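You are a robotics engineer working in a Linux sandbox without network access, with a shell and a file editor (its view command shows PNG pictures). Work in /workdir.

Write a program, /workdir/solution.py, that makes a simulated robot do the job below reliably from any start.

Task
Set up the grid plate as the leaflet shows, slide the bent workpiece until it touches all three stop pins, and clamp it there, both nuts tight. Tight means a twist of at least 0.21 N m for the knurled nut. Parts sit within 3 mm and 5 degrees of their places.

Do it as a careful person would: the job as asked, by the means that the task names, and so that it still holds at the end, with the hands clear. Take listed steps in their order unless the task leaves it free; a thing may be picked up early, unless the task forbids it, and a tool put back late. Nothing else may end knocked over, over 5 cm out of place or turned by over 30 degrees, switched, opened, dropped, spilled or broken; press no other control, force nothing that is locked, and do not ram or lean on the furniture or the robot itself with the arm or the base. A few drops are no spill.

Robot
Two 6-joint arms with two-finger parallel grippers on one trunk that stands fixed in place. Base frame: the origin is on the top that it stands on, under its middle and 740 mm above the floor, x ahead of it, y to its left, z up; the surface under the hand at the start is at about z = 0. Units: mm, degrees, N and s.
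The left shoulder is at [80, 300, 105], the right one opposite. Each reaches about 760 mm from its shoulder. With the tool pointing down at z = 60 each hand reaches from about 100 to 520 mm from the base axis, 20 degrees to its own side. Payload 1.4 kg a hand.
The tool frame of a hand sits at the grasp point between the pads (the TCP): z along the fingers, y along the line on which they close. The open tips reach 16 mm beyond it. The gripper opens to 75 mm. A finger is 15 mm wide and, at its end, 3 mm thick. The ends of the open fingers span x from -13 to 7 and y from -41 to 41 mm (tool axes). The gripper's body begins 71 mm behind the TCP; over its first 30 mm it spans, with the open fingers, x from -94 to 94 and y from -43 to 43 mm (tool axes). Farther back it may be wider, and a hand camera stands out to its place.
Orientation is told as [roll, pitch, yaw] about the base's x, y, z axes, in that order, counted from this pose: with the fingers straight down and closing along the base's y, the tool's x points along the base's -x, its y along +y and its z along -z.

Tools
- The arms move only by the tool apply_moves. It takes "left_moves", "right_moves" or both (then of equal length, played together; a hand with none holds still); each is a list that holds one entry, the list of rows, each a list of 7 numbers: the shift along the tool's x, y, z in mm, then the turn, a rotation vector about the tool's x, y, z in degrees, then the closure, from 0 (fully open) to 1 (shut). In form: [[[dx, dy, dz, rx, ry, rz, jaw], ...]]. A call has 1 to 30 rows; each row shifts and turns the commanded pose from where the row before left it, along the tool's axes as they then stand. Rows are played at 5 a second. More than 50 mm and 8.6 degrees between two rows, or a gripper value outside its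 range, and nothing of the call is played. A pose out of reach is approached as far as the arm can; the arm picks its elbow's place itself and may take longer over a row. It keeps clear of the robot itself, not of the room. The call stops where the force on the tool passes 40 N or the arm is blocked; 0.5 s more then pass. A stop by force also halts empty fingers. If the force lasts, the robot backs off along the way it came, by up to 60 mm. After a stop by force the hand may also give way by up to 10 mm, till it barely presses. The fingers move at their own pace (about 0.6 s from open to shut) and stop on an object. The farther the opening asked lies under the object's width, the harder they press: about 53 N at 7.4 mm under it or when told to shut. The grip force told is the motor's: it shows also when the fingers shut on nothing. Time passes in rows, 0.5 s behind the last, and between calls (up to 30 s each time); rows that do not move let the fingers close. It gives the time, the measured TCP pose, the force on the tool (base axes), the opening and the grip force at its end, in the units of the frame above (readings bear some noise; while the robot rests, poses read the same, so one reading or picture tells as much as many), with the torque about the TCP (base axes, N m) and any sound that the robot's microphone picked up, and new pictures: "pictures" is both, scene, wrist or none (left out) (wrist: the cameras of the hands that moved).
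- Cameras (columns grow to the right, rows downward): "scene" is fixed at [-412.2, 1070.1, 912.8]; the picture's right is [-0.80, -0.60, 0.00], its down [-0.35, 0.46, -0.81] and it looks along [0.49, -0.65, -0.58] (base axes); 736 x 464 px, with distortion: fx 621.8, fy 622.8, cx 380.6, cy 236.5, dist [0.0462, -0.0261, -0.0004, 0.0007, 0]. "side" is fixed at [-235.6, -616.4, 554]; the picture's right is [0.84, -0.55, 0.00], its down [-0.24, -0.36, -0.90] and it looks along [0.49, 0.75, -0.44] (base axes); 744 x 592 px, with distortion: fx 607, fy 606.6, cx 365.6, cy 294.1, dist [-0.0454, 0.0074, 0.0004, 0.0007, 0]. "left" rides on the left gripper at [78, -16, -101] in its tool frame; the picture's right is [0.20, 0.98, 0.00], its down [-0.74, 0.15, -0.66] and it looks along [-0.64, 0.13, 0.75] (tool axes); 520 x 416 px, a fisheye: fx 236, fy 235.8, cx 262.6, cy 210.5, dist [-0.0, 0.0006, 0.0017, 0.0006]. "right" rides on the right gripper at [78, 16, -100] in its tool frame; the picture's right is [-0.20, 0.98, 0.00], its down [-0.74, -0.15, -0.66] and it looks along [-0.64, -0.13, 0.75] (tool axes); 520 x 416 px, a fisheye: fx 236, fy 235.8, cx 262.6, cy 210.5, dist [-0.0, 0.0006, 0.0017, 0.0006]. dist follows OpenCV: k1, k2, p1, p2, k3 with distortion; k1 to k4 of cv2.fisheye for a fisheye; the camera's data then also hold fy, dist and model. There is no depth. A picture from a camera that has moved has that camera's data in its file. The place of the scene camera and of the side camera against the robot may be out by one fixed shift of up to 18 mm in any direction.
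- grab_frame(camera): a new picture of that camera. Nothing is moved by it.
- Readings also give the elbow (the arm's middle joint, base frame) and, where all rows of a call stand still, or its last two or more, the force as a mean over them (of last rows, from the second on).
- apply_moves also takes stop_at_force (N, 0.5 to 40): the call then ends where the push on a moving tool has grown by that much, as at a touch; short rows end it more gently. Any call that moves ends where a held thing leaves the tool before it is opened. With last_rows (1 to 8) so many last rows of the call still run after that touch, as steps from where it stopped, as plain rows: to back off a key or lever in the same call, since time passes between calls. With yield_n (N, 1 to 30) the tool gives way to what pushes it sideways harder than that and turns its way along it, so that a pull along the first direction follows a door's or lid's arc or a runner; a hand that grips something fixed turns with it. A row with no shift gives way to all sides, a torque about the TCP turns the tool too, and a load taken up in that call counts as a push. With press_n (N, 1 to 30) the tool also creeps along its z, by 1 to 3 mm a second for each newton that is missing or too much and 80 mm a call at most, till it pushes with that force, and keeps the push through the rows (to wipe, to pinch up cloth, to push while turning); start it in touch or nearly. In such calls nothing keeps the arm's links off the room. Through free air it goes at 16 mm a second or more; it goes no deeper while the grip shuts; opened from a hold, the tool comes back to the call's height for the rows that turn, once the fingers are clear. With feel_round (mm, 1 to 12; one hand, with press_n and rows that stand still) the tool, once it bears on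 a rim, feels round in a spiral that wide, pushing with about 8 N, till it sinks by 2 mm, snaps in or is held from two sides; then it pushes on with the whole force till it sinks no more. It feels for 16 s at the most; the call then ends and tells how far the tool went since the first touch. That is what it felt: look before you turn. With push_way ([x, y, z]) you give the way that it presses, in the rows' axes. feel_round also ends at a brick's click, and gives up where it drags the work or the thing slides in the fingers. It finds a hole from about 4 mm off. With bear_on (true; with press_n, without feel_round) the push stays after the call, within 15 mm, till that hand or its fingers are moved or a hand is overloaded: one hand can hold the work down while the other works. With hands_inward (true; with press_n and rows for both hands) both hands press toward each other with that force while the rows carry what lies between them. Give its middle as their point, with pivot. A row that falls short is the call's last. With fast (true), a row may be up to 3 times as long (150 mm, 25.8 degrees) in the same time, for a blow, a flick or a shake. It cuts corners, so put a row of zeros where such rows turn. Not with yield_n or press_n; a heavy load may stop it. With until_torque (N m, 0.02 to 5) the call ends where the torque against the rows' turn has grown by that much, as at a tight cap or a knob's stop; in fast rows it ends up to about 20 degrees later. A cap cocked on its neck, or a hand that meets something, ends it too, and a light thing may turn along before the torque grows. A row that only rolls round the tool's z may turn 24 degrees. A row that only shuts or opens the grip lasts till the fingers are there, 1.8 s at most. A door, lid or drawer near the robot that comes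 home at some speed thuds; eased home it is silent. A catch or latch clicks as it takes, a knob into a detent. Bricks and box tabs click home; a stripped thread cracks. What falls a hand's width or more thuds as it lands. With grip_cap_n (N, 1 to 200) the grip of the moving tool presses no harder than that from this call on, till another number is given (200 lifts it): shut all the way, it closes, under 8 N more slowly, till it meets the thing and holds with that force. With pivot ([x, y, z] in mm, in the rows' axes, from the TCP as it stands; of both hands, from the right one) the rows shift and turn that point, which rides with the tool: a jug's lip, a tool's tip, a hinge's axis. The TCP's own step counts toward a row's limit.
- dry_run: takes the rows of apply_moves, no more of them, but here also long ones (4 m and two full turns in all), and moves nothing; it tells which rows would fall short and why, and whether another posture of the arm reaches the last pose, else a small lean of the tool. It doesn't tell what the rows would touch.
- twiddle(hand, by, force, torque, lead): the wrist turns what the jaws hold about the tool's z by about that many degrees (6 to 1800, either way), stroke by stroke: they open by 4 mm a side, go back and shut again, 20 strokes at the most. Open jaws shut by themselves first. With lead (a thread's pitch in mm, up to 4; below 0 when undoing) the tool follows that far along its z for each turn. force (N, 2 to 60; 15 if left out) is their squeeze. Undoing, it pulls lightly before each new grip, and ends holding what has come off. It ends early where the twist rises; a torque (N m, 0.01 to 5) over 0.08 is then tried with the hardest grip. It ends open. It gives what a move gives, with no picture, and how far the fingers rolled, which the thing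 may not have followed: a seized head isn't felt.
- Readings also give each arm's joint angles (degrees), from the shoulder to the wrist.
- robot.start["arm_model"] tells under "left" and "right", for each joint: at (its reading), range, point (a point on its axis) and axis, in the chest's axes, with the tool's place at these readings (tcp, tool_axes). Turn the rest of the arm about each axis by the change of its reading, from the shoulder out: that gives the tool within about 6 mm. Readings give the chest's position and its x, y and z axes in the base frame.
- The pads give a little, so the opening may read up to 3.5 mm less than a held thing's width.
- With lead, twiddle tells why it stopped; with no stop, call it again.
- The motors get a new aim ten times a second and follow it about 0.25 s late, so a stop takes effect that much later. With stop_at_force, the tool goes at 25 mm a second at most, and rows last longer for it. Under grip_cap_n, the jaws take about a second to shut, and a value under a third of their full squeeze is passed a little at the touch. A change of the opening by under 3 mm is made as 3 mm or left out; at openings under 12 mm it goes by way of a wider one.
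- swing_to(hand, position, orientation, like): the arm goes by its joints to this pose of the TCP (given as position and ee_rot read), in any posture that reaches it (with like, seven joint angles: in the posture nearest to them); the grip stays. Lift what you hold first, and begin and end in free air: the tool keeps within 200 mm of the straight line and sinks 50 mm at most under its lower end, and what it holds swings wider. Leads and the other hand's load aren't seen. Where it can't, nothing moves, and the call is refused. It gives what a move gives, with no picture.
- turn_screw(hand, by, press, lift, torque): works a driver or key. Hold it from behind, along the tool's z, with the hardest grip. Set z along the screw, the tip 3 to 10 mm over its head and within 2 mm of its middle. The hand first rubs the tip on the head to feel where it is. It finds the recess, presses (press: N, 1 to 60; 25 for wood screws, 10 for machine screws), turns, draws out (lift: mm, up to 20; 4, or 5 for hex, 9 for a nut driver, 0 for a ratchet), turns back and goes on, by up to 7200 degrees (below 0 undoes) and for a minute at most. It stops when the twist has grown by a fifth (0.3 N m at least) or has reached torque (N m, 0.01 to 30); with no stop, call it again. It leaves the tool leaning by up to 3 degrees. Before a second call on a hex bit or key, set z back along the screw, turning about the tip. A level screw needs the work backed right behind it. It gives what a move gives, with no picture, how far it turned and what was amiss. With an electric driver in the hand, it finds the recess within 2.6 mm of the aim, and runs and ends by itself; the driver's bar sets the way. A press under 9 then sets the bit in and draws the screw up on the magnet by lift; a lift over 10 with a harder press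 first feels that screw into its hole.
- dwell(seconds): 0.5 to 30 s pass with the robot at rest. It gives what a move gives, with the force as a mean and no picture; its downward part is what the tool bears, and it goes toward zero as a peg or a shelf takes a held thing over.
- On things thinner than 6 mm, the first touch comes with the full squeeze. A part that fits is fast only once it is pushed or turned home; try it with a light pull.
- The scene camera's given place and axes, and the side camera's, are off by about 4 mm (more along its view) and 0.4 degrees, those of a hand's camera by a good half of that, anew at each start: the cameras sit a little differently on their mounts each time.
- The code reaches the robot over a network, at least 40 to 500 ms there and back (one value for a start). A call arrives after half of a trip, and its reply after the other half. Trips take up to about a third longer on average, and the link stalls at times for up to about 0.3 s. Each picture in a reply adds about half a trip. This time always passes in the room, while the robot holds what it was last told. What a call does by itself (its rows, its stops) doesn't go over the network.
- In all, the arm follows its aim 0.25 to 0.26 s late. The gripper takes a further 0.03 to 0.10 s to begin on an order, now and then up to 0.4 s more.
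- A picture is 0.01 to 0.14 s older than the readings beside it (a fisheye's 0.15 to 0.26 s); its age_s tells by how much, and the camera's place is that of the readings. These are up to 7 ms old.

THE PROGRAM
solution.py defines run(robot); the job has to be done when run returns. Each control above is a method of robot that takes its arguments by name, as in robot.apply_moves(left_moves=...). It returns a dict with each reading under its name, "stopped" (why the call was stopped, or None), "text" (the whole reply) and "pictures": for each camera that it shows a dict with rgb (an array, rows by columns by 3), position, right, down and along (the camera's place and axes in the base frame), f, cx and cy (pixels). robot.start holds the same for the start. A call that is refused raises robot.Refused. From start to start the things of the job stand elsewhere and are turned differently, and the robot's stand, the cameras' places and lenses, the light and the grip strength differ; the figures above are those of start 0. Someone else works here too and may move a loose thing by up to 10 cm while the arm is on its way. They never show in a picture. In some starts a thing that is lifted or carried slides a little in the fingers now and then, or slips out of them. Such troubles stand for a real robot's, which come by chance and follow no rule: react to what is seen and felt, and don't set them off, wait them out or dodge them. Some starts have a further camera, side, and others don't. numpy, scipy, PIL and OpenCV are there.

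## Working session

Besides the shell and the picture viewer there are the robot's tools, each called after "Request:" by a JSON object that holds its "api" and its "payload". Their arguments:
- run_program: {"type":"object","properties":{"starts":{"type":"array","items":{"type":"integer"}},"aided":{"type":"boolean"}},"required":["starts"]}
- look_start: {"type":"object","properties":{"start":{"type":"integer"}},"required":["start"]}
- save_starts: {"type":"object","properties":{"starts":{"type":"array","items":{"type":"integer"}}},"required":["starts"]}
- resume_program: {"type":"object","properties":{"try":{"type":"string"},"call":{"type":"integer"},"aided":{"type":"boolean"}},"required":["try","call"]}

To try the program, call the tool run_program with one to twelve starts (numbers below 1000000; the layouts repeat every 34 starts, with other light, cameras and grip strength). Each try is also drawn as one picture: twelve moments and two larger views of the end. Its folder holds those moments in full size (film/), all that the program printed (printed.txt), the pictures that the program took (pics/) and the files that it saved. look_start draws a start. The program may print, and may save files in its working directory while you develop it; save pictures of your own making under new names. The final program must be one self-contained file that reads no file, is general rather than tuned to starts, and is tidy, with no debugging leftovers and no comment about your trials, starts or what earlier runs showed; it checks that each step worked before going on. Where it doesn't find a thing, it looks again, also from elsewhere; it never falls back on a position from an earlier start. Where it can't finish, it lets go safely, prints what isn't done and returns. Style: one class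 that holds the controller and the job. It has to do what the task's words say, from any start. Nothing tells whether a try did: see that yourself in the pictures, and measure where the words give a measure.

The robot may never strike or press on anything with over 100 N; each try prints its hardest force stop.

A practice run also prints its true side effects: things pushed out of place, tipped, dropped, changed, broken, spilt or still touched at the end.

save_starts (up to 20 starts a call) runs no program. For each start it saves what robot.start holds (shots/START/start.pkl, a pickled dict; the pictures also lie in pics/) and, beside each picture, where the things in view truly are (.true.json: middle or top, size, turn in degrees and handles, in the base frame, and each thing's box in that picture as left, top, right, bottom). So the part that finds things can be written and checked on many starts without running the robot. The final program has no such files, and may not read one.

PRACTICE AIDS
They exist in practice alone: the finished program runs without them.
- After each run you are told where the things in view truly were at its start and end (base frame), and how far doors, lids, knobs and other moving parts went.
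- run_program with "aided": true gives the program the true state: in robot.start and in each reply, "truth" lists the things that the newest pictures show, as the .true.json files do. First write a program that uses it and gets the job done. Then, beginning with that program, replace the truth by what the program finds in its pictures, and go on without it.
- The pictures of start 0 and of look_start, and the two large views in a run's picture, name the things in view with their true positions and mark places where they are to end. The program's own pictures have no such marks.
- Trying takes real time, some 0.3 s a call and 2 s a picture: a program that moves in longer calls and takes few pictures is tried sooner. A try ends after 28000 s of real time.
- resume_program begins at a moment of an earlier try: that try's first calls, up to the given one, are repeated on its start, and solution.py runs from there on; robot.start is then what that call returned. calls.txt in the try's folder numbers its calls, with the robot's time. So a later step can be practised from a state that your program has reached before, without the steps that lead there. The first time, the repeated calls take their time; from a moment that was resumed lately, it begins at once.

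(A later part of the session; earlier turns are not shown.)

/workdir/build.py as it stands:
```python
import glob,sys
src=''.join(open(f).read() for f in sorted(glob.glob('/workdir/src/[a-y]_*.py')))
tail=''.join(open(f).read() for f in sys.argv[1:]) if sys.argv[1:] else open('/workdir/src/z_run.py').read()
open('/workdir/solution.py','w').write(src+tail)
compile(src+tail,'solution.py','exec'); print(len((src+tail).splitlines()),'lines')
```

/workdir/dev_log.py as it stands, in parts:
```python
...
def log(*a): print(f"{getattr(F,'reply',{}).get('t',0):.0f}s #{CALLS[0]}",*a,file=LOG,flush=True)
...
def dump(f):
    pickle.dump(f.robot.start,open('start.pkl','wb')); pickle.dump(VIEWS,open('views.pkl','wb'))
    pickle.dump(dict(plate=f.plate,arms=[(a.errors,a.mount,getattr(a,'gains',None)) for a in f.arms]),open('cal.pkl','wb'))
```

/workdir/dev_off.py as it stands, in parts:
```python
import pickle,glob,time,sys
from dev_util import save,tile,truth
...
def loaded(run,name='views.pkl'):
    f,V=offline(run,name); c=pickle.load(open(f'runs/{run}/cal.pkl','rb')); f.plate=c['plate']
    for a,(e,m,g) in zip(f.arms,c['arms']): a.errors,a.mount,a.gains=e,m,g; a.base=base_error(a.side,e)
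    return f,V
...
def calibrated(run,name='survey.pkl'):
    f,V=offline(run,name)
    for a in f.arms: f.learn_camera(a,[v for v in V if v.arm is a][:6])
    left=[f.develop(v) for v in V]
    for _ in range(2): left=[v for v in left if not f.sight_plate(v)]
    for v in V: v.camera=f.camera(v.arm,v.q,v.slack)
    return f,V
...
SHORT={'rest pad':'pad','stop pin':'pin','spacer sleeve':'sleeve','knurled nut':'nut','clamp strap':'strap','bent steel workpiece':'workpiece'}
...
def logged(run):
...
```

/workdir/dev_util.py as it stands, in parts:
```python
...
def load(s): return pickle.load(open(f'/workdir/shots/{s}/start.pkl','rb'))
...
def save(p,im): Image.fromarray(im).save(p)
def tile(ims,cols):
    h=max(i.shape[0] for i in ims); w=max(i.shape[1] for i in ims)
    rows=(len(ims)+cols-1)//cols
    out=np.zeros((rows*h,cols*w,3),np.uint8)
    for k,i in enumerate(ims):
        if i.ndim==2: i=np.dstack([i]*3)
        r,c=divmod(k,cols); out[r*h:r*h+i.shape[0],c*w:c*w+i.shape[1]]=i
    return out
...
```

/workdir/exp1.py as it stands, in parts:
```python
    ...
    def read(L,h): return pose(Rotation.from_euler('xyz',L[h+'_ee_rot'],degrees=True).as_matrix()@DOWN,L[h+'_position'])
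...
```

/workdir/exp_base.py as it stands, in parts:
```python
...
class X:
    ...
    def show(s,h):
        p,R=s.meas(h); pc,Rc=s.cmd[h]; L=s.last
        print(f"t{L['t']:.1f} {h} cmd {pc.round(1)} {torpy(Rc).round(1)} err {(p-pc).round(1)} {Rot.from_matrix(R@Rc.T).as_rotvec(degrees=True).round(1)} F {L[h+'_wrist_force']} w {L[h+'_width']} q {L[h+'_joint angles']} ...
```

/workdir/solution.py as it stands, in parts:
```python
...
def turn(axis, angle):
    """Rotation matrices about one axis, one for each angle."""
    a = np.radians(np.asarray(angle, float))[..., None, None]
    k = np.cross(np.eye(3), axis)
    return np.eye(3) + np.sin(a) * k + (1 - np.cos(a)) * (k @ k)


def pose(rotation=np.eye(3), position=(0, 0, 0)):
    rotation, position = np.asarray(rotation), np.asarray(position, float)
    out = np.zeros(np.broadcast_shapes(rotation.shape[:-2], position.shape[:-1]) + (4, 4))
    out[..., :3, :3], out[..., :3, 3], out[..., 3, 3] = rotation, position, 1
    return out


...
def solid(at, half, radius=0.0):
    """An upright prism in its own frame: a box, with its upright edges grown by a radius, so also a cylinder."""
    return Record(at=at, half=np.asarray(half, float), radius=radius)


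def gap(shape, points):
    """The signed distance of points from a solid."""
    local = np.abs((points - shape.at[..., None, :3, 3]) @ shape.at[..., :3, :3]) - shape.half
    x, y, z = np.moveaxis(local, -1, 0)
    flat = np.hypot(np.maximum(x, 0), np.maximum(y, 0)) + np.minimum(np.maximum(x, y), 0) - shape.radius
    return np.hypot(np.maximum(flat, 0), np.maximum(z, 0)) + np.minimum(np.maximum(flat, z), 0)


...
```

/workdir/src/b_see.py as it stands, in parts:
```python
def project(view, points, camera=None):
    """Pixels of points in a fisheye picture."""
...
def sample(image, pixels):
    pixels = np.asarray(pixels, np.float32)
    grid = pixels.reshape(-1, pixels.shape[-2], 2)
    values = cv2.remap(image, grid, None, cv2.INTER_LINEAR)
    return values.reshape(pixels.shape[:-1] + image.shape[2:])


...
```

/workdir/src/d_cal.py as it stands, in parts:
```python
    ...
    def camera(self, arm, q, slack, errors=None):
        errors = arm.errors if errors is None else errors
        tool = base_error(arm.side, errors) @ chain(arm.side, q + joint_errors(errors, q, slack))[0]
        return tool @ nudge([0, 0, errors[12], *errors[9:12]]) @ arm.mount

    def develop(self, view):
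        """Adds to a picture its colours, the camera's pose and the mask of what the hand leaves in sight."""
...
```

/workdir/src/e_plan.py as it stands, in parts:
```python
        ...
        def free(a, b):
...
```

```bash
cd /workdir; cut -c1-260 runs/015_start0/log.txt | tail -n +8
```

```text
522s #13   fit v2 nut q=0.83 [ 2.2  0.3  1.6  0.4 -1.5 -0.2  0.1] at [176.6 137.8  87.2]
522s #13   plate_in [ 0.3 -1.2  0.3  0.2  0.1 -0.2]
524s #14   glide  [ 1.4 -0.9 -1.7] F [-0.7 -1.7  1. ] w 28.7
529s #21   settle False [-0.2 -0.1 -0.1]
531s #22 down d [0.4 0.3 8.2] lag [-0.04, 1.14, 0.06, 0.22, -0.22, -0.03] F [0.9 1.1 3.3] T [-0.25, -0.17, 0.09] w 28.7 q6 52
539s #23 turned None [-0.1  1.2 28.4] d [0.3 0.1 7.5] lag [-0.49, -0.53, 0.69, -0.38, -0.06, -0.75] F [ 1.6 -3.5  3.2] T [-0.07, -0.04, 0.1] w 28.4 q6 -66
546s #26   fit v3 nut q=0.86 [ 0.3 -0.2 -1.9 -0.1  0.1 -0.1  0.5] at [176.1 138.3  66.3]
546s #26   plate_in [ 0.7 -1.2  0.7  0.7  0.4  0.3]
546s #26 nut [-1.1  0.2 33.8 -0.5 -0.5 -0.5] z 8.180359525180833
558s #28 turned None [-0.5  0.7 27.5] d [0.6 0.5 7.5] lag [-0.43, -0.52, 0.73, 0.32, -0.5, -0.6] F [ 3.9 -1.7  0.4] T [-0.15, 0.06, 0.1] w 28.4 q6 -67
575s #32 turned None [-0.9  1.3 28. ] d [1.3 0.8 8. ] lag [-0.64, -0.39, 0.87, 0.09, -0.45, -0.09] F [ 4.3 -3.3  2.1] T [0.18, 0.04, 0.1] w 28.7 q6 -68
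594s #36 turned None [-0.9  1.6 26.8] d [1.6 0.9 6.8] lag [-0.76, -0.75, 0.98, 0.12, -0.44, -0.48] F [ 1.1 -2.8  2.6] T [-0.39, -0.24, 0.08] w 28.7 q6 -67
602s #39   fit v4 nut q=0.82 [ 0.2 -0.2 -1.7 -0.1  0.   0.1  0.4] at [176.1 138.2  65. ]
602s #39   plate_in [ 0.9 -1.1  1.   0.7 -0.1  0.1]
602s #39 nut [-0.8  0.2 31.9 -0.5  0.1 -0.2] z 6.680359525180833
615s #41 turned None [-0.7  1.2 26.6] d [1.2 0.6 6.6] lag [-0.54, -0.72, 1.01, 0.02, -0.53, -0.4] F [ 1.9 -3.9  2.1] T [-0.09, -0.18, 0.12] w 28.4 q6 -67
632s #45 turned None [ 0.2  0.8 26.4] d [ 0.8 -0.2  6.4] lag [-0.56, -0.78, 1.17, 0.09, -0.34, -1.16] F [ 0.9 -0.8  1.1] T [-0.16, -0.28, 0.1] w 28.7 q6 -67
650s #49 turned None [-1.2  1.6 25.1] d [1.6 1.2 5.1] lag [-0.61, -0.83, 0.97, 0.09, -0.69, -0.74] F [ 2.4 -1.   1.8] T [-0.32, -0.06, 0.06] w 28.7 q6 -67
658s #52   fit v5 nut q=0.74 [-0.  -0.1 -1.9  0.  -0.1  0.2  0.4] at [175.8 138.3  63.2]
658s #52   plate_in [-0.2 -1.6  1.1  0.7  0.4  0.4]
658s #52 nut [-0.3  0.2 30.3 -0.4 -0.3 -0.4] z 5.180359525180833
670s #54 turned None [-1.1  1.8 25.6] d [1.8 1.1 5.6] lag [-0.67, -0.74, 1.12, -0.11, -0.63, -0.37] F [ 3.3 -1.1  1.8] T [0.0, 0.05, 0.13] w 28.4 q6 -67
688s #58 turned None [-1.3  1.5 24.8] d [1.5 1.3 4.8] lag [-0.89, -0.52, 0.95, -0.0, -0.27, -0.23] F [ 1.9 -1.5  0.4] T [-0.2, -0.5, 0.11] w 28.7 q6 -67
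708s #62 turned None [-1.   1.1 24.3] d [1.1 1.  4.3] lag [-0.59, -0.44, 0.85, 0.12, -0.51, -0.45] F [ 4.6 -4.5  2.2] T [0.14, 0.03, 0.12] w 29.0 q6 -67
716s #65   fit v6 nut q=0.79 [ 0.2 -0.3 -3.5 -0.  -0.1  0.1  0.6] at [176.1 138.1  60.1]
716s #65   plate_in [ 1.4 -1.1  0.3  0.7  0.1 -0. ]
716s #65 nut [-1.1  0.3 27.8 -0.4 -0.1 -0.1] z 3.680359525180833
727s #67 turned None [-0.6  1.4 23.5] d [1.4 0.6 3.5] lag [-0.8, -0.51, 0.87, 0.19, -0.22, -0.11] F [ 2.6 -3.3  1.8] T [0.1, -0.1, 0.05] w 28.4 q6 -68
737s #71 apply_moves | left joints allow a turn about the tool's z of: [90.0, -160.0] stopped in row 22 (left hand): the torque grew by the amount asked; the commanded pose is now the measured one
745s #71 turned stopped in row 22 (left hand): the torque grew by the amount asked; the commanded pose is now the measured one [-1.9  1.4 23.2] d [1.4 1.9 3.2] lag [0.0, 0.0, 0.0, 0.0, 0.0, 0.0] F [ 0.3  0.4 -0.5] T [0.03, 0.2, -0.13] w 28.7 q6 -27
746s #72 more [-1.   0.5 23.2] d [0.5 1.  3.2] lag [-0.68, -0.47, 0.85, -0.77, -0.52, -1.46] F [ 4.2 -2.   2.5] T [0.07, 0.2, 0.21] w 28.7 q6 -27
747s #73 more [-1.   0.6 23.2] d [0.6 1.  3.2] lag [-0.99, -0.23, 0.68, -0.46, -0.48, -2.85] F [ 3.8 -0.7  3.2] T [-0.1, 0.11, 0.3] w 28.4 q6 -28
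748s #74 more [-1.6  0.6 23.3] d [0.6 1.6 3.3] lag [-0.6, -0.23, 0.64, -0.12, -0.49, -2.47] F [ 4.8 -3.8  2.9] T [0.12, 0.06, 0.25] w 28.4 q6 -31
749s #75 more [-1.   0.6 23.3] d [0.6 1.  3.3] lag [-0.82, -0.52, 0.91, -0.61, -0.78, -3.43] F [ 3.4 -1.8  2.3] T [-0.07, -0.15, 0.46] w 28.4 q6 -35
750s #76 more [-1.   0.8 22.9] d [0.8 1.  2.9] lag [-0.9, -0.4, 0.76, -0.33, -0.77, -3.94] F [ 2.9 -0.3  2.8] T [-0.09, -0.16, 0.48] w 28.4 q6 -40
751s #77 more [-1.2  0.8 23.1] d [0.8 1.2 3.1] lag [-1.12, -0.31, 0.74, 0.77, -0.64, -4.72] F [ 4.2 -2.2  2.8] T [-0.09, -0.08, 0.72] w 28.4 q6 -46
752s #78 more [ 0.6  0.2 23.2] d [ 0.1 -0.6  3.2] lag [-0.75, -0.39, 0.88, 0.94, -0.47, -4.7] F [-0.5 -0.3  1.4] T [-0.13, -0.13, 0.7] w 29.0 q6 -54
```

```bash
cd /workdir
cat > t_lay.py <<'E'
exec(open('dev_off.py').read())
for s in range(34):
    T={}
    for c in ('scene','left','right','side'):
        try:
            for t in json.load(open(f'shots/{s}/pics/000_{c}.true.json'))['things']: T[t['name'],tuple(t['centre'])]=t
        except FileNotFoundError: pass
    T=list(T.values()); P=[t for t in T if t['name'] in SHORT]; C=np.array([t['centre'] for t in P])*[1,1,0]+[0,0,5]; o=[]
    for t in T:
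        if t['name'] not in SHORT:
            g=gap(solid(pose(turn(Z,t['yaw']),t['centre']),np.array(t['size'])/2),C); o.append(f"{t['name'].split()[-1][:4]}({t['centre'][0]:.0f},{t['centre'][1]:.0f}) {g.min():.0f}{SHORT[P[g.argmin()]['name']][:3]}")
    D=np.linalg.norm(C[:,None]-C,axis=2)+999*np.eye(len(C)); r=np.minimum(*[np.hypot(C[:,0]-60,C[:,1]-y) for y in (300,-300)])
    print(s,len(P),' '.join(o),f'pair {D.min():.0f} r {r.min():.0f}..{r.max():.0f} mast {np.hypot(C[:,0],C[:,1]).min():.0f}')
E
sed -i 's/^import pickle,glob,time,sys/import pickle,glob,time,sys,json/' dev_off.py; python t_lay.py
```

```text
0 13 leaf(571,192) 59pin bin(590,-320) 154str mall(630,620) 138pad pair 69 r 125..437 mast 100
1 13 leaf(605,321) 46sle bin(640,-220) 163wor pair 80 r 93..517 mast 100
2 13 mall(325,424) 119pad leaf(597,107) 78pin pair 55 r 186..686 mast 96
3 13 leaf(624,199) 102pin bin(640,-220) 183wor pair 60 r 98..554 mast 92
4 13 leaf(614,-127) 38pad mall(680,420) 217pin bin(640,-520) 136wor pair 60 r 77..508 mast 99
5 13 leaf(645,311) 58str bin(640,-220) 143wor pair 66 r 118..441 mast 172
6 13 leaf(631,228) 61pad bin(640,-270) 181nut mall(680,670) 203pin pair 47 r 141..456 mast 140
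7 13 leaf(590,-119) 63pin mall(630,370) 182pad bin(590,-570) 113str pair 60 r 119..436 mast 89
8 13 leaf(605,88) 71pad bin(640,-420) 126wor mall(680,520) 212pad pair 53 r 110..442 mast 207
9 13 bin(640,-320) 47sle leaf(606,43) 47sle mall(680,620) 167pin pair 73 r 74..467 mast 163
10 13 bin(640,-370) 129wor leaf(641,137) 101sle mall(680,570) 215pad pair 77 r 84..491 mast 176
11 13 mall(325,424) 212pin leaf(593,81) 59pad pair 46 r 126..681 mast 80
12 13 bin(640,-320) 190wor leaf(637,141) 68sle mall(680,620) 191pin pair 98 r 113..481 mast 107
13 13 leaf(617,216) 79str bin(640,-320) 107nut mall(680,620) 220pin pair 72 r 92..465 mast 209
14 13 bin(640,-420) 214wor leaf(620,97) 62pin mall(680,520) 254pin pair 56 r 99..469 mast 137
15 13 leaf(625,-89) 64sle mall(680,320) 149pad bin(640,-620) 172wor pair 63 r 121..451 mast 214
16 13 leaf(595,166) 39pad bin(640,-320) 104wor mall(680,620) 244pad pair 50 r 109..449 mast 119
17 13 mall(680,420) 263pad bin(640,-520) 99wor leaf(643,7) 54nut pair 79 r 108..487 mast 138
18 13 leaf(594,-79) 38pin mall(680,320) 252pad bin(640,-620) 108wor pair 78 r 149..470 mast 114
19 13 bin(640,-420) 171str mall(680,520) 217pin leaf(617,16) 39pin pair 54 r 91..421 mast 149
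20 13 leaf(605,134) 79pin bin(640,-370) 179str mall(680,570) 231pad pair 55 r 82..413 mast 153
21 13 mall(680,420) 194pin bin(640,-520) 99sle leaf(640,30) 54pin pair 63 r 151..474 mast 198
22 13 mall(630,370) 257pin leaf(580,-44) 39sle bin(590,-570) 86sle pair 73 r 96..478 mast 160
23 13 leaf(636,277) 51pad bin(640,-220) 149nut pair 74 r 109..445 mast 171
24 13 leaf(646,-238) 95pin mall(680,220) 148pin pair 56 r 93..506 mast 167
25 13 leaf(643,-277) 48pin mall(680,220) 227pad pair 70 r 220..467 mast 137
26 13 bin(640,-420) 91wor mall(680,520) 182pin leaf(634,36) 80pin pair 48 r 185..423 mast 135
27 13 leaf(607,-102) 33pin mall(680,420) 140pad bin(640,-520) 150sle pair 66 r 121..501 mast 115
28 13 leaf(630,218) 60pad bin(640,-320) 148wor mall(680,620) 234pin pair 68 r 110..427 mast 107
29 13 leaf(594,-64) 24pad mall(680,420) 205pin bin(640,-520) 142str pair 58 r 126..490 mast 124
30 13 leaf(611,310) 34pin bin(640,-220) 88str pair 61 r 97..428 mast 125
31 13 leaf(620,191) 47pin bin(640,-320) 122wor mall(680,620) 177pin pair 50 r 100..456 mast 173
32 13 leaf(619,272) 33pin bin(640,-220) 127wor pair 95 r 94..524 mast 89
33 13 leaf(618,257) 59pad bin(640,-220) 125sle pair 61 r 152..559 mast 167
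```

```bash
cd /workdir && cat >> dev_off.py <<'E'
def cached(run):
    import os
    p=f'/workdir/runs/{run}/cal.pkl'
    if not os.path.exists(p):
        f,V=calibrated(run); pickle.dump(dict(plate=f.plate,arms=[(a.errors,a.mount,a.gains) for a in f.arms]),open(p,'wb'))
    f,V=loaded(run,'survey.pkl'); return f,[f.develop(v) for v in V]
E
cat > t_map.py <<'E'
exec(open('dev_off.py').read())
ims=[]
cells=np.stack(np.meshgrid(np.arange(-150,861,4.),np.arange(-860,861,4.),[0.],indexing='ij'),-1)[:,:,0]
LEV=np.array([0,12,24,36,50,65,90,130])
for run in ('009_start0','009_start2','009_start25','009_start29','009_start3','009_start12'):
    f,V=cached(run); t=time.time()
    h=np.full(cells.shape[:2],200.); white=np.zeros(h.shape); seen=white+1e-3
    for v in V:
        mat=cv2.erode((v.mat&v.free).view(np.uint8),np.ones((3,3)))
        for z in LEV:
            P=cells+z*Z; d=P-v.camera[:3,3]; ok=(d[...,2]<-.3*np.linalg.norm(d,axis=-1)); pix=project(v,P)
            h=np.where(ok&(sample(mat,pix)>0),np.minimum(h,z),h)
            if z==0:
                s=ok*sample(v.free.view(np.uint8),pix); seen+=s; white+=s*sample(((v.light-v.mat_light>.55)&v.grey).view(np.uint8),pix)
    im=cv2.applyColorMap((h*1.27).astype(np.uint8),cv2.COLORMAP_JET)[...,::-1].copy(); im[h==0]=(0,40,0)
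    w=np.dstack([(white/seen*255*(h>0)).astype(np.uint8)]*3); w[h==0]=(0,60,0)
    ims+=[im[::-1,::-1],w[::-1,::-1]]; print(run,time.time()-t)
save('tmp/a.png',tile(ims,4))
E
python t_map.py
```

```text
009_start0 1.2244179248809814
009_start2 1.4664461612701416
009_start25 2.0354819297790527
009_start29 1.1426262855529785
009_start3 1.7275378704071045
009_start12 1.9377501010894775
```

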